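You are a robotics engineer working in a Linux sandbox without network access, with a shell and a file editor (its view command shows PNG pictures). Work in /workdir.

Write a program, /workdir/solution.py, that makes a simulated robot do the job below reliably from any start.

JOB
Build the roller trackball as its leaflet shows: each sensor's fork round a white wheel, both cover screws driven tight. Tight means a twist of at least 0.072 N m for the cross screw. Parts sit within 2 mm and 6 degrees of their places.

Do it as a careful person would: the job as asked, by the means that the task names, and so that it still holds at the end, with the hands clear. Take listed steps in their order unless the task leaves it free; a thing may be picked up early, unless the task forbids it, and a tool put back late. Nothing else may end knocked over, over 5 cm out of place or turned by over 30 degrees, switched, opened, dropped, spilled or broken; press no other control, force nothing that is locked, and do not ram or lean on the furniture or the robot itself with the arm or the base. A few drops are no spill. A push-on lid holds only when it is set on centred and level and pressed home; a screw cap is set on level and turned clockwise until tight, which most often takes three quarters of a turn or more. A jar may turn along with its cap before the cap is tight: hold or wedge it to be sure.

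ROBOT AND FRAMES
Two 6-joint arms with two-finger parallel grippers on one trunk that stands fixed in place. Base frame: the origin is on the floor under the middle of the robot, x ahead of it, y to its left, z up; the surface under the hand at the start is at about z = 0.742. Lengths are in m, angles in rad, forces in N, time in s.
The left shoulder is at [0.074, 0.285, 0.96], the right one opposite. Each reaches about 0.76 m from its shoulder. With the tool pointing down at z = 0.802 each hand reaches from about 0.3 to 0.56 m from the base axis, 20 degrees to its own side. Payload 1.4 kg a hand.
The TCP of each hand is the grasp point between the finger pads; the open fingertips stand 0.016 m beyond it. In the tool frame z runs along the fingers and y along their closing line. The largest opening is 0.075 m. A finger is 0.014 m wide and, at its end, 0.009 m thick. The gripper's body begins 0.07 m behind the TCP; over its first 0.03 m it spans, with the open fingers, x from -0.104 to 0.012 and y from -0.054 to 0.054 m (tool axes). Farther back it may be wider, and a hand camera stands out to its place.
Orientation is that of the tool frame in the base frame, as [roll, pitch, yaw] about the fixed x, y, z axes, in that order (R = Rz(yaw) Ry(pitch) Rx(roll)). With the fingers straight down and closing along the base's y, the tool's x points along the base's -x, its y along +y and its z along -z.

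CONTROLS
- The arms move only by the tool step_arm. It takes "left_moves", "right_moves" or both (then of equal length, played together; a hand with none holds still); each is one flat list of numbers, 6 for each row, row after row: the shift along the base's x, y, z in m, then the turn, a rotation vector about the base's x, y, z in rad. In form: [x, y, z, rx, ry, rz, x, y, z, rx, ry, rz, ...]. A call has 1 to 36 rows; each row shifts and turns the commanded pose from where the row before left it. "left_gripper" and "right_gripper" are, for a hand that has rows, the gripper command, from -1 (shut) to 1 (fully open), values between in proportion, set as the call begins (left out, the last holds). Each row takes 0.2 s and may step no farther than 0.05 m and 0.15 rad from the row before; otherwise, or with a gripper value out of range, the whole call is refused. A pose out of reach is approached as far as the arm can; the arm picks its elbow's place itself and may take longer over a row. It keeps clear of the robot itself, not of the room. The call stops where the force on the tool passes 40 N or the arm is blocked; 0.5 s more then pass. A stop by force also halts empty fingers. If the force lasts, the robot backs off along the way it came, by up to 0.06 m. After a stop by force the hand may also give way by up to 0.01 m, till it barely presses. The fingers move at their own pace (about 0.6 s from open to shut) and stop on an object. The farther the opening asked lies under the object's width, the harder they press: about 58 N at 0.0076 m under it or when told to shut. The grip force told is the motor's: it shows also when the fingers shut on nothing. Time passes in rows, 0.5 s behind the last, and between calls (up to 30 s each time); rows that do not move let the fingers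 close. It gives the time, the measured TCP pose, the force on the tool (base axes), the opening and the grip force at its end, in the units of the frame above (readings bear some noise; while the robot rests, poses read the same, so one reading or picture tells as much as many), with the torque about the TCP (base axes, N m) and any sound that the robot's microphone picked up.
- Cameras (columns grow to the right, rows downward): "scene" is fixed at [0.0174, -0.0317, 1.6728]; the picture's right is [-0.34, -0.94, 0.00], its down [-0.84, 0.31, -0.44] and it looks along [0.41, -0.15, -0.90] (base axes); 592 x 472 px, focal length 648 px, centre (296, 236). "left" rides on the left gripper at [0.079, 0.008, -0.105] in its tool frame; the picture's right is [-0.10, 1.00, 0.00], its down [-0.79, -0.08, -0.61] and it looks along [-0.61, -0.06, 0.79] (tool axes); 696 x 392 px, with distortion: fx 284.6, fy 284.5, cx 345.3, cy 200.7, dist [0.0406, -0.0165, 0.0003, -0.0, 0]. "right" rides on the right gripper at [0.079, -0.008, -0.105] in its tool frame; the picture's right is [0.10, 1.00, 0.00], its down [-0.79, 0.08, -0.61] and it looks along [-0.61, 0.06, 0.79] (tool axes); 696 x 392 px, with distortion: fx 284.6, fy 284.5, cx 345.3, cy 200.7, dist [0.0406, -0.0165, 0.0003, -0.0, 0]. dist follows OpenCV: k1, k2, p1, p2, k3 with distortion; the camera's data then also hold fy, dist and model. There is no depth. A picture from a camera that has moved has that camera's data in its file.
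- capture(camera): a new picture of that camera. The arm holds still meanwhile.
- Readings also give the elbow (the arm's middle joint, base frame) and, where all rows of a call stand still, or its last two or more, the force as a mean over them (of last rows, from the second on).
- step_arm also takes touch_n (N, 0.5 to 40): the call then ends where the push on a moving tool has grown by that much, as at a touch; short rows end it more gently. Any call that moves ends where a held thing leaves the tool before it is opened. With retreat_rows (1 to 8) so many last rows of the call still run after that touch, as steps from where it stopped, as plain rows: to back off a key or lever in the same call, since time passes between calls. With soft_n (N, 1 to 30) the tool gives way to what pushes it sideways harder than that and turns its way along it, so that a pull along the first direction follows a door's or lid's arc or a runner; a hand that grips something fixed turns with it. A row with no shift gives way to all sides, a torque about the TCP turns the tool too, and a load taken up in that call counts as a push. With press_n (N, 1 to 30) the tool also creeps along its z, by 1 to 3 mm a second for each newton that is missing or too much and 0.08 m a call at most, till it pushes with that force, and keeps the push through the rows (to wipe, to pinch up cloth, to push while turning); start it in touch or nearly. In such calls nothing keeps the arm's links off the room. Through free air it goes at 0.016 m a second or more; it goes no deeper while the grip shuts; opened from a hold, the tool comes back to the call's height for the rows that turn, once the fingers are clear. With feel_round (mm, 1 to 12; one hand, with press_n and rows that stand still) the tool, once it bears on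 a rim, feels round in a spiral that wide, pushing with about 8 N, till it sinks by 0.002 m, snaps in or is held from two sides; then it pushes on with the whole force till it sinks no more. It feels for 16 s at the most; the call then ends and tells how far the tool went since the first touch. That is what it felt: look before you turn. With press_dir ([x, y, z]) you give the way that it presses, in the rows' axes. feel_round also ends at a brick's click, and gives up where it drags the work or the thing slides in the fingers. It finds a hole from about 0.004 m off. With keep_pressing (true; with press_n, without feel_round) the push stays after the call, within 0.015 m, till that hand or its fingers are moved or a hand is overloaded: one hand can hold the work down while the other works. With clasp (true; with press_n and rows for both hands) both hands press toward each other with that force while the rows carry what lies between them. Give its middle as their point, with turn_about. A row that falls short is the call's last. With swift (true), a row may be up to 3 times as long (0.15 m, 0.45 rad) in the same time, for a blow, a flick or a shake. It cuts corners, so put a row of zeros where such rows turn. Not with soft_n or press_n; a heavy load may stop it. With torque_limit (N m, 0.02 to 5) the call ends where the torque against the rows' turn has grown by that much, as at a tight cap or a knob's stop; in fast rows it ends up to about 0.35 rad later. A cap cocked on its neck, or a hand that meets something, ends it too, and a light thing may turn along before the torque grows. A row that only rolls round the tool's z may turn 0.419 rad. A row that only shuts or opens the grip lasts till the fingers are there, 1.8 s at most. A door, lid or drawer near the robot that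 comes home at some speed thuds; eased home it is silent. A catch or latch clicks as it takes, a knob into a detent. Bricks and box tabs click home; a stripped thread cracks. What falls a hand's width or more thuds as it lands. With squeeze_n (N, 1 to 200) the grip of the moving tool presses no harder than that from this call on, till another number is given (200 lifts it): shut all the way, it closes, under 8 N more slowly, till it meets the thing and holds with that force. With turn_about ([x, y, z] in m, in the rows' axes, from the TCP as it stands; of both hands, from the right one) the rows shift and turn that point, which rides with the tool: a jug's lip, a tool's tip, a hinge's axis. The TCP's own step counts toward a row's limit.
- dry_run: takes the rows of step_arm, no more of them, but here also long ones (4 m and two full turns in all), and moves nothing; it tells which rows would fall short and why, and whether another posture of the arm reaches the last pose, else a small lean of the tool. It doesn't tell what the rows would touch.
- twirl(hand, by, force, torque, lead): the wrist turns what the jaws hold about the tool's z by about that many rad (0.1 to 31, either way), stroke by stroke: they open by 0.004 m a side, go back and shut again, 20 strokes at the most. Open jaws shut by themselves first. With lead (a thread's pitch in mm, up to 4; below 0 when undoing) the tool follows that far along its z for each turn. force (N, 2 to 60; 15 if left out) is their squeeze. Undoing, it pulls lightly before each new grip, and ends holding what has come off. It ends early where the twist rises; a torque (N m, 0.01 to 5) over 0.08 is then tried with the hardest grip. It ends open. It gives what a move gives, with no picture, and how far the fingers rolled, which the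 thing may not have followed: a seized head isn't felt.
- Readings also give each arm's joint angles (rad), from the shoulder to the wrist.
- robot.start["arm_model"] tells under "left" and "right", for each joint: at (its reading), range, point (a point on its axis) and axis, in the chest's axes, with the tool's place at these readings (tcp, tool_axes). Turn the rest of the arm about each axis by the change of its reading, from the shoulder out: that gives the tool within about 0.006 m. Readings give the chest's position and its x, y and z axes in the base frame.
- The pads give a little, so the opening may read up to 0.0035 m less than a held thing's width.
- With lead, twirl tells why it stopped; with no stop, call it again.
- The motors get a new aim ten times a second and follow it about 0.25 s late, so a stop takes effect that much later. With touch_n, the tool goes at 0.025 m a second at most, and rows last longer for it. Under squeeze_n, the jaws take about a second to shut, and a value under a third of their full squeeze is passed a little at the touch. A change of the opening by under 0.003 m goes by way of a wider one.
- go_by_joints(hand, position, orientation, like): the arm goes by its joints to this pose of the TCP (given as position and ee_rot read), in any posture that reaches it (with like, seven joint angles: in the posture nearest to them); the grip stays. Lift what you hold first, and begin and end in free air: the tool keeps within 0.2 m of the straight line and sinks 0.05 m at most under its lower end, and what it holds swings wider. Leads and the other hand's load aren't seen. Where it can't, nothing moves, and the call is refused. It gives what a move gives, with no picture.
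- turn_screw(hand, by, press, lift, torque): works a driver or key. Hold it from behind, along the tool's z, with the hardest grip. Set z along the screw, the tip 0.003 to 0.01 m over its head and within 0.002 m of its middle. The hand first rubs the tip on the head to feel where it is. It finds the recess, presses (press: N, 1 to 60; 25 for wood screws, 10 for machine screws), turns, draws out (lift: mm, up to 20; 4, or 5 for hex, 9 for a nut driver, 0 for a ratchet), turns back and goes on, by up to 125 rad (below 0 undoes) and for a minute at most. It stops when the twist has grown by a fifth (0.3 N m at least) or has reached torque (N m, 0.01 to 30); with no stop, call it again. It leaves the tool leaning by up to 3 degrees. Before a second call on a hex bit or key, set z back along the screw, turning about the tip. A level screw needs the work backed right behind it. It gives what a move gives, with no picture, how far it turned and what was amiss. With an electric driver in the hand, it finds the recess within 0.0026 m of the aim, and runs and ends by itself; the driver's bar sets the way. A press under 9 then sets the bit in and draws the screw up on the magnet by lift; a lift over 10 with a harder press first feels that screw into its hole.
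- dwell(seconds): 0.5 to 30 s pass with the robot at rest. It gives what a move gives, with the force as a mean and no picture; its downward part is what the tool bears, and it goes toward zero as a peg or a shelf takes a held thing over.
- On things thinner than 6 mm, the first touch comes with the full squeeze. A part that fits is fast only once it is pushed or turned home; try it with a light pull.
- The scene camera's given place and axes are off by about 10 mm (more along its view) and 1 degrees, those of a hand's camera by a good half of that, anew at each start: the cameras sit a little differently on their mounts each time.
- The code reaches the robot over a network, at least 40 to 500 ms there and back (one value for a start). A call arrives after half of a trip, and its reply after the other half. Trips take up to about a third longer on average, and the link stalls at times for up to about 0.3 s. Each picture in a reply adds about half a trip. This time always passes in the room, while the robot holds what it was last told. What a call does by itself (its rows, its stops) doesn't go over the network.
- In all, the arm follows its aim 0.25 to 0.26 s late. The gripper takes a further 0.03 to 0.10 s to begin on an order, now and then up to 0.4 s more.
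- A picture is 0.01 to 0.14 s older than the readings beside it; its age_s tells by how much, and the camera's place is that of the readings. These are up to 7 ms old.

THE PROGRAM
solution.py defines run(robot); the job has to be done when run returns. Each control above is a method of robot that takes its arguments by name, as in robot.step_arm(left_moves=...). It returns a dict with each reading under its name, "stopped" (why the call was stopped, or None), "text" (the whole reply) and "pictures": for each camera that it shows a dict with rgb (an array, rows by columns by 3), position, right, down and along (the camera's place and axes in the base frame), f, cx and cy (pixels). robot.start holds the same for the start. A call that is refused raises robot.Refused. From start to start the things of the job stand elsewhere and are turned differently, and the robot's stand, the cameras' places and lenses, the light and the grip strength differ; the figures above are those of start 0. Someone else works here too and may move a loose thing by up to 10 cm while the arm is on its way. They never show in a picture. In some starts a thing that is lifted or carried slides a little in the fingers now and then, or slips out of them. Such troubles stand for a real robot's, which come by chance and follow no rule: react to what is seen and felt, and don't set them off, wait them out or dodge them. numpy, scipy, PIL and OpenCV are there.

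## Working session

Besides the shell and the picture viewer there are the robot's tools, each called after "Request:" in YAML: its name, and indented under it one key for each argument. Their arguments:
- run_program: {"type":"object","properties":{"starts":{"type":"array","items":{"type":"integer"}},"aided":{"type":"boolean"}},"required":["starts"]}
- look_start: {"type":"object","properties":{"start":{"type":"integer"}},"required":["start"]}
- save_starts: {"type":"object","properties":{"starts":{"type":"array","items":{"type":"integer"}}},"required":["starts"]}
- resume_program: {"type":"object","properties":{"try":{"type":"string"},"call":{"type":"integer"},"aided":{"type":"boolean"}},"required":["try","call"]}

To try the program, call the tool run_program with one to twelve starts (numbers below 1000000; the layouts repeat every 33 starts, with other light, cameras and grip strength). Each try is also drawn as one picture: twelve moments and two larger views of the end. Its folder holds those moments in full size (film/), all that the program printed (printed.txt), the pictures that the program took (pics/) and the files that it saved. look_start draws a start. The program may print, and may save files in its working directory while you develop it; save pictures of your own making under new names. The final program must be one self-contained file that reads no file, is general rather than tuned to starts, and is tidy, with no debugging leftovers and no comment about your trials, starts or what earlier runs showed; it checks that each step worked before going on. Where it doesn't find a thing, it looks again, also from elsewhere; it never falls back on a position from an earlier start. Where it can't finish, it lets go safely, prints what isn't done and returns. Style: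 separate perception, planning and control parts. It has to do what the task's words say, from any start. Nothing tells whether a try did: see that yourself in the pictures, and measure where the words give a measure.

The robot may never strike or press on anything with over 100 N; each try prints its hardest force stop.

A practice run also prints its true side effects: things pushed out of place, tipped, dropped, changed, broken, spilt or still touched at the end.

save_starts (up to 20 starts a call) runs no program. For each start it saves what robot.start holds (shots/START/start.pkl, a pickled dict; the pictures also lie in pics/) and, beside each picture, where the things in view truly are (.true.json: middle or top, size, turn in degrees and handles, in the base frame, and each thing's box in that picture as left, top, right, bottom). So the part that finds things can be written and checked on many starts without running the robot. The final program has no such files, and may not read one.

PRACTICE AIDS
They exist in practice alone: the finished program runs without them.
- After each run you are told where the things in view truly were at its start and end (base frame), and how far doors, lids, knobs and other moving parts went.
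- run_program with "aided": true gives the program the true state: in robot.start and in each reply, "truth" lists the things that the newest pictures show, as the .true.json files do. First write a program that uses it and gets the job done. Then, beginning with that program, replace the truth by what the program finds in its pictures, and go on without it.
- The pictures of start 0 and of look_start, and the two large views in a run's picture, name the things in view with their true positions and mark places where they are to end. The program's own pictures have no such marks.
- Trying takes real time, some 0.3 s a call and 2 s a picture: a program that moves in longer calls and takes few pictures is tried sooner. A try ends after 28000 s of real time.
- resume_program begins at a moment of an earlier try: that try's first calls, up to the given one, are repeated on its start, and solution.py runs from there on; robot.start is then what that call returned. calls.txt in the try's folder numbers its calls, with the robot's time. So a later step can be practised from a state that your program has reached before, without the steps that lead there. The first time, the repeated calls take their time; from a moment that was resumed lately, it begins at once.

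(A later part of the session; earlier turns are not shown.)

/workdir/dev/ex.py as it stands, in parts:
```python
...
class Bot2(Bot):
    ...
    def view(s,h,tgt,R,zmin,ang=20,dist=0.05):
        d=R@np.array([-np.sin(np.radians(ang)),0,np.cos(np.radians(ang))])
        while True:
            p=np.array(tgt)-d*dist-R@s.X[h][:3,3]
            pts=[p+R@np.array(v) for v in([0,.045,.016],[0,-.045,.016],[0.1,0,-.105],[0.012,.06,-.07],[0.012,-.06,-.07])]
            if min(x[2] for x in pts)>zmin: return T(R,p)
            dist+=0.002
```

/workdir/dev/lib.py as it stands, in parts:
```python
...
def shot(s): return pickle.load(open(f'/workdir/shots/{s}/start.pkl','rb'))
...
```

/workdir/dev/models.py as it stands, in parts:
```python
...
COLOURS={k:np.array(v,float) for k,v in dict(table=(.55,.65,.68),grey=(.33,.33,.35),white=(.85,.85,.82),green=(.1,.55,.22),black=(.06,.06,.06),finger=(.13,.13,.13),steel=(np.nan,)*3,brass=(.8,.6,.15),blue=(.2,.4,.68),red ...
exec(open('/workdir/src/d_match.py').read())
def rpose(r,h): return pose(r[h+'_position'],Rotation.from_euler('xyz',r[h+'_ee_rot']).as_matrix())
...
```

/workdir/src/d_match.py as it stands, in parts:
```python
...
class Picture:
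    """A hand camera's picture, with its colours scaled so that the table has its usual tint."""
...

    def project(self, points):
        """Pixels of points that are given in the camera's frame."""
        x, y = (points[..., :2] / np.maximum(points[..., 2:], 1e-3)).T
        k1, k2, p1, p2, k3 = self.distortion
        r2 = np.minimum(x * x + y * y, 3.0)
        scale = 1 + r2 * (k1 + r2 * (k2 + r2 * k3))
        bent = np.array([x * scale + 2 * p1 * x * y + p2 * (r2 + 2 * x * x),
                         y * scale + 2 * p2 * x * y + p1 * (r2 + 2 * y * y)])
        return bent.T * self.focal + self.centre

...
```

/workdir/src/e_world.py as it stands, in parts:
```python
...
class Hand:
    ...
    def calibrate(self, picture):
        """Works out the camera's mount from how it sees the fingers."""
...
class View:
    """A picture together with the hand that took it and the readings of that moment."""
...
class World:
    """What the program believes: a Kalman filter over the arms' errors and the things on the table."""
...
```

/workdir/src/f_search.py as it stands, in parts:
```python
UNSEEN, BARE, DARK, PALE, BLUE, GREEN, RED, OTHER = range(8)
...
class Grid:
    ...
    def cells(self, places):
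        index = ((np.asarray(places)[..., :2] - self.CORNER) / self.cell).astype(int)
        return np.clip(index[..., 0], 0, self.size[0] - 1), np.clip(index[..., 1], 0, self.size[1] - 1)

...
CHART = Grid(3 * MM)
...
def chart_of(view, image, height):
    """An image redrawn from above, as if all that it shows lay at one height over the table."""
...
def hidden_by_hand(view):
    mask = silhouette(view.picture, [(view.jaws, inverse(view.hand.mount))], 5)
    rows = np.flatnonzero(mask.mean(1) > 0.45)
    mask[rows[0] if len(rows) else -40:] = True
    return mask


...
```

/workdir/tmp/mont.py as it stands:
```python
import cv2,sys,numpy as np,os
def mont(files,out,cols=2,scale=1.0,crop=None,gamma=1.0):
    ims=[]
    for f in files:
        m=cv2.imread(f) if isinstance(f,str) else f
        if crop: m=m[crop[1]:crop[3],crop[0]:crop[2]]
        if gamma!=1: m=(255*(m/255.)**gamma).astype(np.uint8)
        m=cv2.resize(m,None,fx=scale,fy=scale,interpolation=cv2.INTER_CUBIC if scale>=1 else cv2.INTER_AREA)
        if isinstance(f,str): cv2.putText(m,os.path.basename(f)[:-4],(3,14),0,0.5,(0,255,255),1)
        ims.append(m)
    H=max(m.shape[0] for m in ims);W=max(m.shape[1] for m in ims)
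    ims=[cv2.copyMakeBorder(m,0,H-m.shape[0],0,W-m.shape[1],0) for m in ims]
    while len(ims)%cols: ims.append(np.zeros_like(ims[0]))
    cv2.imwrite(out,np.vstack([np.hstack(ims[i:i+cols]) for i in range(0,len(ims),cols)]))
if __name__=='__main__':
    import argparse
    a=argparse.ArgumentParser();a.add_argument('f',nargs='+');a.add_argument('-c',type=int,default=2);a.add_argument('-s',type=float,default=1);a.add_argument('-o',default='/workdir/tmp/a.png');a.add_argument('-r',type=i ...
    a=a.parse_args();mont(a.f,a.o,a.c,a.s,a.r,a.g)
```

```bash
cd /workdir; cat src/e_world.py src/f_search.py; cat dev/lib.py
```

```text
class Thing:
    """A thing's shape and its pose, in the base frame or on the thing or hand that carries it."""

    def __init__(self, name, shape, frame, carrier=None):
        self.name, self.shape, self.frame, self.carrier = name, shape, frame, carrier

    def where(self):
        return self.frame if self.carrier is None else self.carrier.where() @ self.frame

    def hand_over(self, carrier):
        """Changes the carrier and keeps the place."""
        self.frame = self.where() if carrier is None else inverse(carrier.where()) @ self.where()
        self.carrier = carrier

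    def correct(self, step):
        self.frame = self.frame @ nudge(step)


class Hand:
    """Where a hand truly is: its joint readings, their errors, and its camera's true mount."""

    # A joint's error has a lasting part, a part that grows with its angle, and a passing part.
    LASTING = np.array([20, 30, 30, 50, 50, 60]) * 1e-3
    GROWING = np.array([25, 30, 30, 30, 30, 20]) * 1e-3
    PASSING = np.array([4, 6, 6, 6, 5, 5]) * 1e-3
    USUAL = np.array([0.5, 0.5, 1.6, 1.0, 1.57, 0.0])

    def __init__(self, name, start):
        self.name = name
        self.chain = Chain(start["arm_model"][name], np.array(start["chest position"]))
        self.errors = np.zeros(18)
        self.note(start)
        self.last_seen = self.read
        data = start["pictures"][name]
        axes = Rotation.from_matrix(np.array([data["right"], data["down"], data["along"]]).T).as_matrix()
        self.mount = inverse(self.chain.tool_at(self.read)) @ pose(data["position"], axes)
        self.mount_spread = None

    def note(self, reply):
        tool = pose(reply[self.name + "_position"], Rotation.from_euler("xyz", reply[self.name + "_ee_rot"]).as_matrix())
        self.read, self.opening = self.chain.solve(tool), reply[self.name + "_width"]

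    def true_of(self, read):
        return read + self.errors[:6] + self.errors[6:12] * (read - self.USUAL) + self.errors[12:]

    def read_of(self, joints):
        return (joints - self.errors[:6] - self.errors[12:] + self.errors[6:12] * self.USUAL) / (1 + self.errors[6:12])

    def joints(self):
        return self.true_of(self.read)

    def where(self):
        return self.chain.tool_at(self.joints())

    def shape(self):
        return jaws(round(self.opening / MM * 2) / 2)

    def correct(self, step):
        self.errors += step

    def calibrate(self, picture):
        """Works out the camera's mount from how it sees the fingers."""
        guess, spread, starts = inverse(self.mount), self.mount_spread, [(0, 3)]
        if spread is None:
            spread = adjoint(self.mount) @ np.diag(np.square([4e-3, 4e-3, 10e-3, 0.01, 0.01, 0.01])) @ adjoint(self.mount).T
            starts = [(depth, 30) for depth in range(-18, 19, 6)]
        fit = max((refit(picture, self.shape(), guess, spread, (), -guess[:3, 2], reach, shift(z=depth * MM) @ guess)
                   for depth, reach in starts), key=lambda fit: fit.share)
        if fit.share > 0.52:
            self.mount = inverse(fit.frame)
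            self.mount_spread = np.linalg.inv(np.linalg.inv(spread) + 0.5 * fit.information)


class View:
    """A picture together with the hand that took it and the readings of that moment."""

    def __init__(self, hand, picture):
        self.hand, self.picture = hand, picture
        self.read, self.jaws = hand.read, hand.shape()

    def joints(self):
        return self.hand.true_of(self.read)

    def camera(self):
        return self.hand.chain.tool_at(self.joints()) @ self.hand.mount


class World:
    """What the program believes: a Kalman filter over the arms' errors and the things on the table."""

    LYING = np.array([0, 0, 0.2 * MM, 0.1 * DEG, 0.1 * DEG, 0])

    def __init__(self, start):
        self.hands = {name: Hand(name, start) for name in HANDS}
        self.things = {}
        self.slots = {}
        self.covariance = np.zeros((0, 0))
        for hand in self.hands.values():
            self.enrol(hand, np.r_[Hand.LASTING, Hand.GROWING, Hand.PASSING])

    def enrol(self, owner, spread):
        """Starts afresh the filter's estimate of a hand or a thing."""
        if owner not in self.slots:
            self.slots[owner] = np.arange(len(spread)) + len(self.covariance)
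            self.covariance = np.pad(self.covariance, (0, len(spread)))
        slot = self.slots[owner]
        self.covariance[slot], self.covariance[:, slot] = 0, 0
        self.covariance[slot, slot] = np.square(spread)

    def set_down(self, thing, slack=5 * MM):
        """Takes a thing as lying on the table, about where it is believed to be."""
        thing.hand_over(None)
        self.things[thing.name] = thing
        self.enrol(thing, np.hypot(self.LYING, [slack, slack, 0, 0, 0, slack * 10]))
        if thing.shape is DRIVER:
            self.loosen(thing, [0, 0, 1.5 * MM, 0, 2 * DEG, 0])

    def loosen(self, thing, spread):
        slot = self.slots[thing]
        self.covariance[slot, slot] += np.square(spread)

    def age(self, view):
        """The passing part of an arm's errors fades as the arm moves on."""
        hand, slot = view.hand, self.slots[view.hand][12:]
        keep = np.exp(-np.abs(view.read - hand.last_seen).max() / 0.7 - 0.015)
        hand.last_seen = view.read
        hand.errors[12:] *= keep
        self.covariance[slot] *= keep
        self.covariance[:, slot] *= keep
        self.covariance[slot, slot] += (1 - keep ** 2) * Hand.PASSING ** 2

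    def bodies(self, view, without=None):
        """Everything that may hide an edge, in the camera's frame."""
        back = inverse(view.camera())
        bodies = [(thing.shape, back @ thing.where()) for thing in self.things.values() if thing is not without]
        bodies += [(hand.shape(), back @ hand.where()) for hand in self.hands.values() if hand is not view.hand]
        return bodies + [(view.jaws, inverse(view.hand.mount))]

    def sensitivity(self, view, thing):
        """How the thing's pose in the picture changes with each entry of the filter."""
        matrix = np.zeros((6, len(self.covariance)))
        matrix[:, self.slots[thing]] = np.eye(6)
        chain, joints = view.hand.chain, view.joints()
        moving = adjoint(inverse(thing.frame) @ pose(chain.tool_at(joints)[:3, 3])) @ chain.jacobian(joints)
        matrix[:, self.slots[view.hand]] = -np.hstack([moving, moving * (view.read - Hand.USUAL), moving])
        return matrix

    def match(self, view, thing, spread, start=None):
        """Fits a thing's shape to a picture, without changing any belief."""
        back = inverse(view.camera())
        guess = back @ thing.where()
        doubt = np.sqrt(np.diag(spread)[:3].max()) if np.ndim(spread) == 2 else max(spread[:3])
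        reach = int(np.clip(2.5 * doubt * view.picture.focal[0] / np.linalg.norm(guess[:3, 3]), 3, 16))
        return refit(view.picture, thing.shape, guess, spread, self.bodies(view, thing), back[:3, 2], reach, start)

    def observe(self, view, thing, start=None, least=0.45):
        """Updates the filter from a thing on the table; returns its fit if the picture shows it."""
        matrix = self.sensitivity(view, thing)
        spread = matrix @ self.covariance @ matrix.T + np.diag(np.square([0.1 * MM] * 3 + [0.05 * DEG] * 3))
        fit = self.match(view, thing, spread, start)
        if fit.share < least or fit.count < 15:
            return None
        precision = np.linalg.inv(spread)
        gain = self.covariance @ matrix.T @ precision
        change = gain @ step_of(inverse(thing.frame) @ view.camera() @ fit.frame)
        self.covariance -= gain @ (spread - np.linalg.inv(precision + fit.information)) @ gain.T
        for owner, slot in self.slots.items():
            if getattr(owner, "carrier", None) is None:
                owner.correct(change[slot])
        return fit

    def inspect(self, view, thing, spread, least=0.4):
        """Updates a thing's pose on its carrier; returns its fit if the picture shows it."""
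        fit = self.match(view, thing, spread)
        if fit.share < least or fit.count < 10:
            return None
        thing.frame = inverse(thing.carrier.where()) @ view.camera() @ fit.frame
        return fit


UNSEEN, BARE, DARK, PALE, BLUE, GREEN, RED, OTHER = range(8)
TINTS = dict(grey=DARK, black=DARK, ring=DARK, rubber=DARK, cream=PALE, white=PALE, blue=BLUE, handle=BLUE,
             green=GREEN, red=RED)


class Grid:
    """Square cells over the part of the table that the arms can reach."""

    CORNER = np.array([0.05, -0.68])

    def __init__(self, cell):
        self.cell = cell
        self.size = (round(0.78 / cell), round(1.3 / cell))

    def places(self, cells):
        return self.CORNER + (np.asarray(cells) + 0.5) * self.cell

    def cells(self, places):
        index = ((np.asarray(places)[..., :2] - self.CORNER) / self.cell).astype(int)
        return np.clip(index[..., 0], 0, self.size[0] - 1), np.clip(index[..., 1], 0, self.size[1] - 1)

    def disc(self, radius):
        return cv2.getStructuringElement(cv2.MORPH_ELLIPSE, (2 * round(radius / self.cell) + 1,) * 2)


CHART = Grid(3 * MM)


def silhouette(picture, bodies, margin):
    """The pixels that bodies (shape, pose in the camera's frame) cover."""
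    mask = np.zeros((picture.height, picture.width), np.uint8)
    for shape, frame in bodies:
        for points, _ in shape.pieces:
            points = apply(frame, points * MM)
            points = points[points[:, 2] > 0.01]
            if len(points) > 2:
                pixels = np.clip(picture.project(points), -2000, 2000).round().astype(np.int32)
                cv2.fillConvexPoly(mask, cv2.convexHull(pixels), 1)
    return cv2.dilate(mask, np.ones((2 * margin + 1,) * 2, np.uint8)) > 0


def chart_of(view, image, height):
    """An image redrawn from above, as if all that it shows lay at one height over the table."""
    places = CHART.places(np.indices(CHART.size).reshape(2, -1).T)
    points = np.c_[places, np.full(len(places), TABLE + height)]
    camera = view.camera()
    local = apply(inverse(camera), points)
    pixels = view.picture.project(local)
    steep = np.linalg.norm(places - camera[:2, 3], axis=1) < 2.0 * (camera[2, 3] - TABLE)
    pixels[~steep | (local[:, 2] < 0.5 * np.linalg.norm(local, axis=1))] = -1
    return cv2.remap(image, pixels.reshape(*CHART.size, 2).astype(np.float32), None, cv2.INTER_NEAREST)


def hidden_by_hand(view):
    mask = silhouette(view.picture, [(view.jaws, inverse(view.hand.mount))], 5)
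    rows = np.flatnonzero(mask.mean(1) > 0.45)
    mask[rows[0] if len(rows) else -40:] = True
    return mask


def table_colour(view):
    """The commonest colour in the middle of the work area."""
    rgb = chart_of(view, view.picture.rgb * ~hidden_by_hand(view)[..., None], 0)
    rgb = rgb[slice(*CHART.cells([(0.24, 0), (0.56, 0)])[0]), slice(*CHART.cells([(0, -0.5), (0, 0.3)])[1])]
    rgb = rgb[(rgb[..., 1] > 0.12) & (rgb[..., 2] > 1.02 * rgb[..., 0]) & (rgb.max(2) < 0.99 * view.picture.rgb.max())]
    tint = np.log(rgb[:, [0, 2]] / rgb[:, 1:2] + 1e-3)
    usual = np.median(tint, 0)
    for width in (0.12, 0.06, 0.04):
        near = np.argsort(np.linalg.norm(tint - usual, axis=1))[:max(50, (np.linalg.norm(tint - usual, axis=1) < width).sum())]
        usual = tint[near].mean(0)
    return np.exp([usual[0], 0, usual[1]]) * np.median(rgb[near, 1])


def tints_of(view):
    """Sorts the pixels of a picture from high up into a few classes of colour."""
    level = np.log(cv2.GaussianBlur(view.picture.rgb, (0, 0), 0.7) / table_colour(view) + 0.15)
    light, red, blue = level[..., 1], level[..., 0] - level[..., 1], level[..., 2] - level[..., 1]
    tints = np.select([hidden_by_hand(view), red > 0.55, (red < -0.18) & (blue < -0.15), (blue > 0.13) & (red < -0.06),
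                       (red > 0.08) & (blue > -0.3) & (light > 0.1), (light < -0.75) | ((light < -0.2) & (red > 0.035)),
                       (red < 0.09) & (np.abs(blue) < 0.13)],
                      [UNSEEN, RED, GREEN, BLUE, PALE, DARK, BARE], OTHER)
    return tints.astype(np.uint8)


@functools.lru_cache(maxsize=None)
def sketch(shape):
    """A shape from above: places, their classes of colour, their weights, and its usual height."""
    low, high = shape.corners.min(0) - 14 * MM, shape.corners.max(0) + 14 * MM
    places = np.array(list(itertools.product(*(np.arange(low[k], high[k], 6 * MM) for k in (0, 1)))))
    depth, piece, _ = shape.cast(50 * UP, unit(np.c_[places, np.full(len(places), -50)]))
    tints = np.array([TINTS.get(shape.materials[index], OTHER) if index >= 0 else BARE for index in piece])
    gaps = np.linalg.norm(places[:, None] - places[piece >= 0], axis=2).min(1)
    keep = (tints != OTHER) & ((piece >= 0) | ((gaps > 7 * MM) & (gaps < 15 * MM)))
    weights = np.bincount(tints[keep])[tints[keep]] ** -0.5
    return places[keep], tints[keep], weights / weights.sum(), np.mean(50 - depth[piece >= 0])


def propose_large(view, tints, shape, height):
    """Level poses at which a large shape's colours agree with the picture, the best first."""
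    places, expected, weights, top = sketch(shape)
    chart = chart_of(view, tints, height + top)
    main = np.bincount(expected[expected != BARE]).argmax()
    centres = CHART.places(np.argwhere(cv2.dilate(cv2.erode(np.uint8(chart == main), CHART.disc(3 * MM)), CHART.disc(0.04))[::2, ::2]) * 2)
    yaws = np.arange(0, 360, 7.5) * DEG
    scores = np.zeros((len(centres), len(yaws)))
    for column, yaw in enumerate(yaws):
        seen = chart[CHART.cells(centres[:, None] + places @ rotation((0, 0, yaw))[:2, :2].T)]
        scores[:, column] = np.where(seen == expected, 1.0, np.where(seen == UNSEEN, 0.2, -0.3)) @ weights
    found = []
    while scores.size and len(found) < 4 and scores.max() > 0.42:
        row, column = np.unravel_index(scores.argmax(), scores.shape)
        found.append(flat(*centres[row], yaws[column], TABLE + height))
        scores[np.ix_(np.linalg.norm(centres - centres[row], axis=1) < 0.06, np.abs(wrap(yaws - yaws[column])) < 0.7)] = 0
    return found


def propose_small(view, tints, tint, height, areas):
    """Places, at a height over the table, of the blobs of one colour and of a fitting area."""
    _, _, stats, middles = cv2.connectedComponentsWithStats(cv2.dilate(np.uint8(tints == tint), np.ones((2, 2))))
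    camera, found = view.camera(), []
    for (_, _, width, tall, area), middle in zip(stats[1:], middles[1:]):
        local = view.picture.rays(middle - 0.5)[0]
        ray = camera[:3, :3] @ local
        reach = (TABLE + height - camera[2, 3]) / min(ray[2], -1e-3)
        size = area * (reach / view.picture.focal[0]) ** 2 * local[2] ** 3
        if ray[2] < -0.42 and areas[0] < size / MM ** 2 < areas[1] and area > 0.3 * max(width, tall) ** 2:
            found.append(camera[:3, 3] + reach * ray)
    return found


def likeness(view, tints, shape, frame):
    """The share of a shape's pixels that show the expected class of colour, averaged over its classes."""
    pixels = np.argwhere(silhouette(view.picture, [(shape, frame)], 0) & (tints != UNSEEN))
    pixels = pixels[::1 + len(pixels) // 1500]
    if len(pixels) < 20:
        return 0.0
    piece = shape.cast(inverse(frame)[:3, 3], view.picture.rays(pixels[:, ::-1]) @ frame[:3, :3])[1]
    expected = np.array([TINTS.get(name, OTHER) for name in shape.materials] + [OTHER])[piece]
    known = expected != OTHER
    weights = np.bincount(expected[known])[expected[known]] ** -0.5
    return float(weights @ (tints[tuple(pixels[known].T)] == expected[known]) / max(weights.sum(), 1e-9))


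import sys,glob,pickle,json,os
sys.path.insert(0,'/workdir/tmp')
from mont import mont
for _f in sorted(glob.glob('/workdir/src/[a-y]_*.py')): exec(compile(open(_f).read(),_f,'exec'))
np.set_printoptions(precision=2,suppress=True,linewidth=200)
def shot(s): return pickle.load(open(f'/workdir/shots/{s}/start.pkl','rb'))
def truths(s):
    T={}
    for c in ('scene','left','right'):
        for t in json.load(open(f'/workdir/shots/{s}/pics/000_{c}.true.json'))['things']: T[(t['name'],tuple(t['centre']))]=t
    return list(T.values())
def rpose(r,h): return pose(r[h+'_position'],Rotation.from_euler('xyz',r[h+'_ee_rot']).as_matrix())
def draw(pic,items,scale=3,roi=None,gamma=0.7,show=None):
    im=(255*np.clip(pic.rgb[:,:,::-1],0,1)**gamma).astype(np.uint8)
    E=[Edges(pic,s,f,[(a,b) for a,b,*_ in items if b is not f],u[0] if u else f[:3,2]) for s,f,*u in items[:show]]
    if roi is None:
        px=E[0].pixels;roi=[*np.maximum(px.min(0)-8,0).astype(int),*(px.max(0)+8).astype(int)]
    im=cv2.resize(im[roi[1]:roi[3],roi[0]:roi[2]],None,fx=scale,fy=scale,interpolation=cv2.INTER_CUBIC)
    for e in E:
        if len(e.index)==0: continue
        e.search(1.5,0)
        for p,w,o in zip(e.pixels,e.weights,e.offsets):
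            c=(0,0,255) if w>0.4 and abs(o)<0.8 else (255,0,255)
            cv2.circle(im,tuple(np.rint(((p-roi[:2]+0.5)*scale-0.5)*16).astype(int)),(8 if scale<2 else 16) if scale<5 else 24,c,-1,cv2.LINE_AA,4)
    return im
```

View /workdir/start0/pics/000_scene.png

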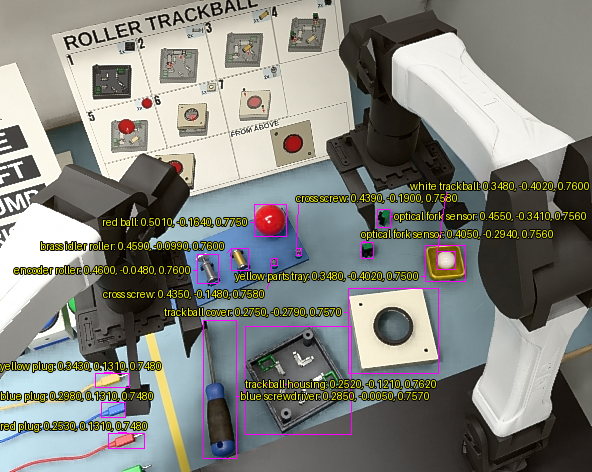

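```bash
cd /workdir; cat tmp/x_motion.py; echo ------; cat tmp/t8.py; echo -----; cat tmp/t9.py; echo ----; cat solution.py | head -50; cat tmp/mont.py
```

```text
import sys;sys.path.insert(0,'/workdir/dev')
from lib import *
FRICTION=np.array([7,24,13,13,14,13])*1e-3
def tool_down(x,y,z,yaw=0,pitch=0): return flat(x,y,yaw*DEG,z)@turn(y=-pitch*DEG)@turn(y=np.pi)
class A:
    def __init__(s,robot,h,log):
        s.robot,s.h,s.log=robot,h,log;s.C=Chain(robot.start['arm_model'][h],np.array([0,0,.96]))
        s.cmd=rpose(robot.start,h);s.q=s.C.solve(s.cmd);s.lag=np.array([FRICTION,-FRICTION]);s.r=robot.start
    def send(s,Q,**kw):
        rows=[]
        for G in s.C.tool_at(np.array(Q)):
            g=gap_between(s.cmd,G);n=int(max(np.linalg.norm(g[:3])/.049,np.linalg.norm(g[3:])/.147))+1
            rows+=[g/n]*n;s.cmd=G
        for i in range(0,len(rows),36): s.r=s.robot.step_arm(**{s.h+'_moves':np.concatenate(rows[i:i+36]).tolist()},**kw)
        s.q=s.C.solve(rpose(s.r,s.h))
    def drive(s,path,hold=0,relax=False,tag='',learn=.6,**kw):
        at=s.q.copy();lead=s.C.solve(s.cmd)-s.q;Q=[];way=np.zeros(6);q0=s.q.copy();age=np.zeros(6)
        for q in path:
            mv=np.abs(q-at)>4e-4;way=np.where(mv,np.sign(q-at),way);at=np.where(mv,q,at);age=np.where(mv,0,age+1)
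            lead=np.where(way>0,s.lag[0],np.where(way<0,s.lag[1],s.lag.mean(0)));Q.append(at+lead)
        Q+=[Q[-1]]*hold;edge=Q[-1]
        if relax: Q.append(at+s.lag.mean(0))
        s.send(Q,**kw)
        s.log.append(dict(kind='move',h=s.h,tag=tag,q0=q0,want=path[-1],q=s.q,edge=edge,way=way,lag=s.lag.copy(),t=s.r['time'],last=path[-1]-path[max(-3,-len(path))],stopped=s.r['stopped']))
        for k,w in enumerate((1,-1)):
            ok=(way==w)&(np.abs(s.q-q0)>2e-3);s.lag[k]+=np.where(ok,learn*(edge-s.q-s.lag[k]),0)
    def ease(s,n): return (1-np.cos(np.pi*np.arange(1,n+1)/n))/2
    def swing(s,G,**kw):
        q=s.C.solve(G);n=int(max(np.linalg.norm(G[:3,3]-s.cmd[:3,3])/.028,np.abs(q-s.q).max()/.085))+3
        s.drive([s.q+(q-s.q)*u for u in s.ease(n)],**kw)
    def line(s,G,pace=.006,**kw):
        a=s.C.tool_at(s.q);n=int(np.linalg.norm(G[:3,3]-a[:3,3])/pace)+2
        s.drive([s.C.solve(blend(a,G,u)) for u in s.ease(n)],**kw)
    def cap(s,tag):
        r=s.robot.capture(camera=s.h);s.log.append(dict(kind='pic',h=s.h,tag=tag,pic=r['pictures'][s.h],q=s.q,width=s.r[s.h+'_width'],truth=r.get('truth')))
VR=[tool_down(.25,-.34,.97,0,-15),tool_down(.33,-.34,.97,0,0),tool_down(.42,-.34,.97,0,17),tool_down(.42,-.13,.97,0,17),tool_down(.33,-.13,.96,0,0),tool_down(.25,-.13,.97,0,-15)]
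VL=[tool_down(.25,.12,.97,0,-15),tool_down(.33,.12,.96,0,0),tool_down(.42,.12,.97,0,17)]
def run(robot):
    try: go(robot)
    finally: pickle.dump(LOG,open('log.pkl','wb'))
LOG=[]
def go(robot):
    log=LOG;log.append(dict(kind='start',start=robot.start));L=A(robot,'left',log);R=A(robot,'right',log)
    L.swing(tool_down(.25,.42,.98))
    for G in VR: R.swing(G);R.cap('survey')
    R.swing(tool_down(.25,-.42,.98))
    for G in VL: L.swing(G);L.cap('survey')
    L.swing(tool_down(.25,.42,.98))
    rng=np.random.default_rng(int(robot.start['right_position'][0]*1e4))
    G0=tool_down(.33,-.12,.87,rng.uniform(-40,90),10);R.swing(G0)
    for hold,relax in((0,False),(2,False),(2,True),(4,True)):
        for k in range(2):
            G=shift(*rng.uniform(-.01,.01,2),0)@G0
            R.line(G,pace=.012,hold=hold,relax=relax,tag=f'up{hold}{relax}')
            G=shift(z=-.025)@G;R.line(G,hold=hold,relax=relax,tag=f'down{hold}{relax}')
            for i in range(2):
                G=shift(*rng.normal(0,.001,3))@G;R.line(G,hold=hold,relax=relax,tag=f'fix{hold}{relax}')
            G=shift(z=-.012)@G;R.line(G,pace=.003,hold=hold,relax=relax,tag=f'in{hold}{relax}')
            q0=R.q;r=robot.dwell(seconds=2);R.q=R.C.solve(rpose(r,'right'));log.append(dict(kind='move',tag=f'dwell{hold}{relax}',want=q0,q=R.q))
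------
import sys;sys.path.insert(0,'/workdir/dev')
from lib import *
import collections
# material colours relative to the table, from start pictures and surveys
N={'trackball housing':HOUSING,'trackball cover':COVER}
ST=collections.defaultdict(list);TB=[]
def one(s,W,V,T):
    for n in N: W.set_down(Thing(n,N[n],flat(*T[n]['centre'][:2],T[n]['yaw']*DEG)),.4*MM)
    for v in V:
        W.age(v);ok=False
        for t in list(W.things.values())[:2]:
            A=W.sensitivity(v,t);S=A@W.covariance@A.T;G=inverse(v.camera())@t.frame
            if not v.picture.holds(v.picture.project(G[None,:3,3]),0)[0]: continue
            fs=[W.match(v,t,S,shift(dx,dy)@G) for dx,dy in (itertools.product((-.02,0,.02),repeat=2) if S[0,0]>.008**2 else [(0,0)])];f=max(fs,key=lambda f:f.share*(f.count>60))
            ok|=W.observe(v,t,f.frame,.6) is not None
        if not ok: continue
        B=W.bodies(v);back=inverse(v.camera())
        if 'blue screwdriver' in T: B.append((DRIVER,back@flat(*T['blue screwdriver']['centre'][:2],T['blue screwdriver']['yaw']*DEG,.756)@turn(y=.07)))
        B.append((BALL,back@shift(*T['red ball']['centre'])))
        e=[t for t in truths(s) if t['name']=='brass idler roller'][0];R=flat(*e['centre'][:2],(e['yaw']+90)*DEG,.7592)@inverse(ROLLER_RESTS[2]);B.append((REST,back@R))
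        px=np.stack(np.meshgrid(np.arange(0,696,2),np.arange(0,300,2)),-1);rays=v.picture.rays(px);d,c=cast_into(B,rays,back[:3,2])
        lab=np.full(len(rays),'table',dtype='U8');dd=np.full(len(rays),np.inf)
        for sh,f in B:
            r,p,n=sh.cast(inverse(f)[:3,3],rays@f[:3,:3]);h=r<dd;dd[h]=r[h];lab[h]=np.array(sh.materials)[p[h]]
        cam=v.camera();rw=rays@cam[:3,:3].T;g=cam[:3,3]+rw*((TABLE-cam[2,3])/rw[:,2])[:,None]
        lab[(lab=='table')&~((g[:,0]>.24)&(g[:,0]<.48)&(g[:,1]>-.45)&(g[:,1]<.1))]='none'
        lab=lab.reshape(px.shape[:2]);rgb=v.picture.rgb[0:300:2,::2];tb=np.median(rgb[lab=='table'],0);TB.append((s,v.hand.name,tb))
        for m in np.unique(lab):
            k=cv2.erode((lab==m).astype(np.uint8),np.ones((3,3) if m in('grey','table','cream','blue','red','finger') else (2,2)))>0
            if k.sum()>6 and m!='none': ST[m].append(rgb[k][np.random.randint(k.sum(),size=100)]/tb)
for s in range(33):
    st=shot(s);W=World(st);T={t['name']:t for t in truths(s)};V=[View(h,Picture(st['pictures'][h.name])) for h in W.hands.values()]
    if s in(0,11,16):
        for l in pickle.load(open(f'/workdir/runs/013_start{s}/log.pkl','rb')):
            if l['kind']=='pic': h=W.hands[l['h']];h.read=l['q'];V.append(View(h,Picture(l['pic'])))
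    for v in V[:3]: v.hand.calibrate(v.picture)
    one(s,W,V,T)
print(' '.join(f'{s}{h[0]}{(tb*255).round().astype(int)}' for s,h,tb in TB))
for m,v in ST.items():
    v=np.log(np.maximum(np.vstack(v),0)+.03);f=np.c_[v[:,1],v[:,0]-v[:,1],v[:,2]-v[:,1]]
    print(m.ljust(7),len(v),*[np.percentile(f[:,i],[5,25,50,75,95]) for i in range(3)])
-----
import sys;sys.path.insert(0,'/workdir/dev')
from lib import *
PAL=np.array([(0,0,0),(200,170,130),(60,60,60),(255,255,255),(255,60,0),(0,220,0),(0,0,255),(0,200,255)],np.uint8)
ims=[]
for s,h in((0,'right'),(3,'right'),(9,'left'),(16,'right'),(25,'right'),(19,'left'),(1,'right'),(21,'left'),(27,'right')):
    st=shot(s);W=World(st);v=View(W.hands[h],Picture(st['pictures'][h]));v.hand.calibrate(v.picture)
    ims.append(PAL[tints_of(v)]);print(table_colour(v)*255)
mont(ims,'/workdir/tmp/a.png',3,.7)
----
import sys;sys.path.insert(0,'/workdir/dev')
from lib import *
FRICTION=np.array([7,24,13,13,14,13])*1e-3
def tool_down(x,y,z,yaw=0,pitch=0): return flat(x,y,yaw*DEG,z)@turn(y=-pitch*DEG)@turn(y=np.pi)
class A:
    def __init__(s,robot,h,log):
        s.robot,s.h,s.log=robot,h,log;s.C=Chain(robot.start['arm_model'][h],np.array([0,0,.96]))
        s.cmd=rpose(robot.start,h);s.q=s.C.solve(s.cmd);s.lag=np.array([FRICTION,-FRICTION]);s.r=robot.start
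    def send(s,Q,**kw):
        rows=[]
        for G in s.C.tool_at(np.array(Q)):
            g=gap_between(s.cmd,G);n=int(max(np.linalg.norm(g[:3])/.049,np.linalg.norm(g[3:])/.147))+1
            rows+=[g/n]*n;s.cmd=G
        for i in range(0,len(rows),36): s.r=s.robot.step_arm(**{s.h+'_moves':np.concatenate(rows[i:i+36]).tolist()},**kw)
        s.q=s.C.solve(rpose(s.r,s.h))
    def drive(s,path,hold=0,relax=False,tag='',learn=.6,**kw):
        at=s.q.copy();lead=s.C.solve(s.cmd)-s.q;Q=[];way=np.zeros(6);q0=s.q.copy();age=np.zeros(6)
        for q in path:
            mv=np.abs(q-at)>4e-4;way=np.where(mv,np.sign(q-at),way);at=np.where(mv,q,at);age=np.where(mv,0,age+1)
            lead=np.where(way>0,s.lag[0],np.where(way<0,s.lag[1],s.lag.mean(0)));Q.append(at+lead)
        Q+=[Q[-1]]*hold;edge=Q[-1]
        if relax: Q.append(at+s.lag.mean(0))
        s.send(Q,**kw)
        s.log.append(dict(kind='move',h=s.h,tag=tag,q0=q0,want=path[-1],q=s.q,edge=edge,way=way,lag=s.lag.copy(),t=s.r['time'],last=path[-1]-path[max(-3,-len(path))],stopped=s.r['stopped']))
        for k,w in enumerate((1,-1)):
            ok=(way==w)&(np.abs(s.q-q0)>2e-3);s.lag[k]+=np.where(ok,learn*(edge-s.q-s.lag[k]),0)
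    def ease(s,n): return (1-np.cos(np.pi*np.arange(1,n+1)/n))/2
    def swing(s,G,**kw):
        q=s.C.solve(G);n=int(max(np.linalg.norm(G[:3,3]-s.cmd[:3,3])/.028,np.abs(q-s.q).max()/.085))+3
        s.drive([s.q+(q-s.q)*u for u in s.ease(n)],**kw)
    def line(s,G,pace=.006,**kw):
        a=s.C.tool_at(s.q);n=int(np.linalg.norm(G[:3,3]-a[:3,3])/pace)+2
        s.drive([s.C.solve(blend(a,G,u)) for u in s.ease(n)],**kw)
    def cap(s,tag):
        r=s.robot.capture(camera=s.h);s.log.append(dict(kind='pic',h=s.h,tag=tag,pic=r['pictures'][s.h],q=s.q,width=s.r[s.h+'_width'],truth=r.get('truth')))
VR=[tool_down(.25,-.34,.97,0,-15),tool_down(.33,-.34,.97,0,0),tool_down(.42,-.34,.97,0,17),tool_down(.42,-.13,.97,0,17),tool_down(.33,-.13,.96,0,0),tool_down(.25,-.13,.97,0,-15)]
VL=[tool_down(.25,.12,.97,0,-15),tool_down(.33,.12,.96,0,0),tool_down(.42,.12,.97,0,17)]
def run(robot):
    try: go(robot)
    finally: pickle.dump(LOG,open('log.pkl','wb'))
LOG=[]
def go(robot):
    log=LOG;log.append(dict(kind='start',start=robot.start));L=A(robot,'left',log);R=A(robot,'right',log)
    L.swing(tool_down(.25,.42,.98))
    H=[t for t in robot.start['truth'] if t['name']=='trackball housing'][0]['centre']
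    rng=np.random.default_rng(1)
    G0=tool_down(H[0]+.01,H[1],.83,10,5);R.swing(shift(z=.06)@G0,learn=0);R.line(G0,learn=0);R.cap('first')
    at=R.C.solve(G0)
    def note(tag,q,way,edge): log.append(dict(kind='move',tag=tag,want=q,way=way,edge=edge,q=R.q));R.cap(tag)
    for k in range(22):
import cv2,sys,numpy as np,os
def mont(files,out,cols=2,scale=1.0,crop=None,gamma=1.0):
    ims=[]
    for f in files:
        m=cv2.imread(f) if isinstance(f,str) else f
        if crop: m=m[crop[1]:crop[3],crop[0]:crop[2]]
        if gamma!=1: m=(255*(m/255.)**gamma).astype(np.uint8)
        m=cv2.resize(m,None,fx=scale,fy=scale,interpolation=cv2.INTER_CUBIC if scale>=1 else cv2.INTER_AREA)
        if isinstance(f,str): cv2.putText(m,os.path.basename(f)[:-4],(3,14),0,0.5,(0,255,255),1)
        ims.append(m)
    H=max(m.shape[0] for m in ims);W=max(m.shape[1] for m in ims)
    ims=[cv2.copyMakeBorder(m,0,H-m.shape[0],0,W-m.shape[1],0) for m in ims]
    while len(ims)%cols: ims.append(np.zeros_like(ims[0]))
    cv2.imwrite(out,np.vstack([np.hstack(ims[i:i+cols]) for i in range(0,len(ims),cols)]))
if __name__=='__main__':
    import argparse
    a=argparse.ArgumentParser();a.add_argument('f',nargs='+');a.add_argument('-c',type=int,default=2);a.add_argument('-s',type=float,default=1);a.add_argument('-o',default='/workdir/tmp/a.png');a.add_argument('-r',type=int,nargs=4);a.add_argument('-g',type=float,default=1)
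    a=a.parse_args();mont(a.f,a.o,a.c,a.s,a.r,a.g)
```

```bash
cd /workdir; python - <<'E'
import re
p='src/f_search.py';s=open(p).read()
a=s.index('def table_colour');b=s.index('@functools.lru_cache(maxsize=None)\ndef sketch')
s=s[:a]+'''def work_area(view):
    """The colours that a picture shows in the middle of the table."""
    rgb = chart_of(view, view.picture.rgb * ~hidden_by_hand(view)[..., None], 0)
    rows, columns = CHART.cells([(0.22, -0.5), (0.5, 0.3)])
    rgb = rgb[slice(*rows), slice(*columns)]
    return rgb[rgb.min(2) > 0.15]


def white_balance(views):
    """The gains that give the commonest colour in a camera's pictures the table's tint."""
    rgb = np.vstack([work_area(view) for view in views]) / COLOURS["table"]
    tint = np.log(rgb[:, [0, 2]] / rgb[:, 1:2])
    counts, reds, blues = np.histogram2d(*tint.T, bins=60, range=[(-0.3, 0.3)] * 2)
    red, blue = np.unravel_index(cv2.GaussianBlur(counts, (0, 0), 2).argmax(), counts.shape)
    usual = tint[np.linalg.norm(tint - [reds[red], blues[blue]], axis=1) < 0.06].mean(0)
    return np.exp([-usual[0], 0, -usual[1]])


def tints_of(view):
    """Sorts the pixels of a picture from high up into a few classes of colour."""
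    rgb = work_area(view) / COLOURS["table"]
    plain = rgb[np.abs(np.log(rgb / rgb[:, 1:2])).max(1) < 0.05, 1]
    table = COLOURS["table"] * (np.percentile(plain, 60) if len(plain) > 50 else 1.0)
    level = np.log(cv2.GaussianBlur(view.picture.rgb, (0, 0), 0.7) / table + 0.15)
    light, red, blue = level[..., 1], level[..., 0] - level[..., 1], level[..., 2] - level[..., 1]
    tints = np.select([hidden_by_hand(view), red > 0.55, (red < -0.18) & (blue < -0.15), (blue > 0.13) & (red < -0.06),
                       (red > 0.07) & (blue > -0.3) & (light > 0.15), light < -0.8, np.abs(blue) > 0.16,
                       red > 0.04 + 0.04 * np.clip(light + 0.4, 0, 0.5)],
                      [UNSEEN, RED, GREEN, BLUE, PALE, DARK, OTHER, DARK], BARE)
    return tints.astype(np.uint8)


'''+s[b:]
open(p,'w').write(s)
p='src/d_match.py';s=open(p).read()
s=s.replace('''    def project(self, points):
        """Pixels''','''    def rebalance(self, gain):
        self.rgb, self.softened = self.rgb * np.float32(gain), {}

    def project(self, points):
        """Pixels''')
open(p,'w').write(s)
E
cat > tmp/t9.py <<'E'
import sys;sys.path.insert(0,'/workdir/dev')
from lib import *
PAL=np.array([(0,0,0),(200,170,130),(60,60,60),(255,255,255),(255,60,0),(0,220,0),(0,0,255),(0,200,255)],np.uint8)
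ims=[];G=[]
for s in range(33):
  for h in HANDS:
    st=shot(s);W=World(st);v=View(W.hands[h],Picture(st['pictures'][h]))
    g=white_balance([v]);G.append(np.log(g[[0,2]]))
    if (s,h) in((0,'right'),(3,'right'),(9,'left'),(16,'right'),(25,'right'),(19,'left'),(1,'right'),(21,'left'),(27,'right')):
        v.hand.calibrate(v.picture);v.picture.rebalance(g);ims.append(PAL[tints_of(v)])
G=np.array(G);print(G.mean(0),G.std(0),G.min(0),G.max(0))
mont(ims,'/workdir/tmp/a.png',3,.7)
E
OMP_NUM_THREADS=1 python tmp/t9.py
```

```text
[ 0.01 -0.02] [0.05 0.05] [-0.12 -0.14] [0.17 0.08]
```

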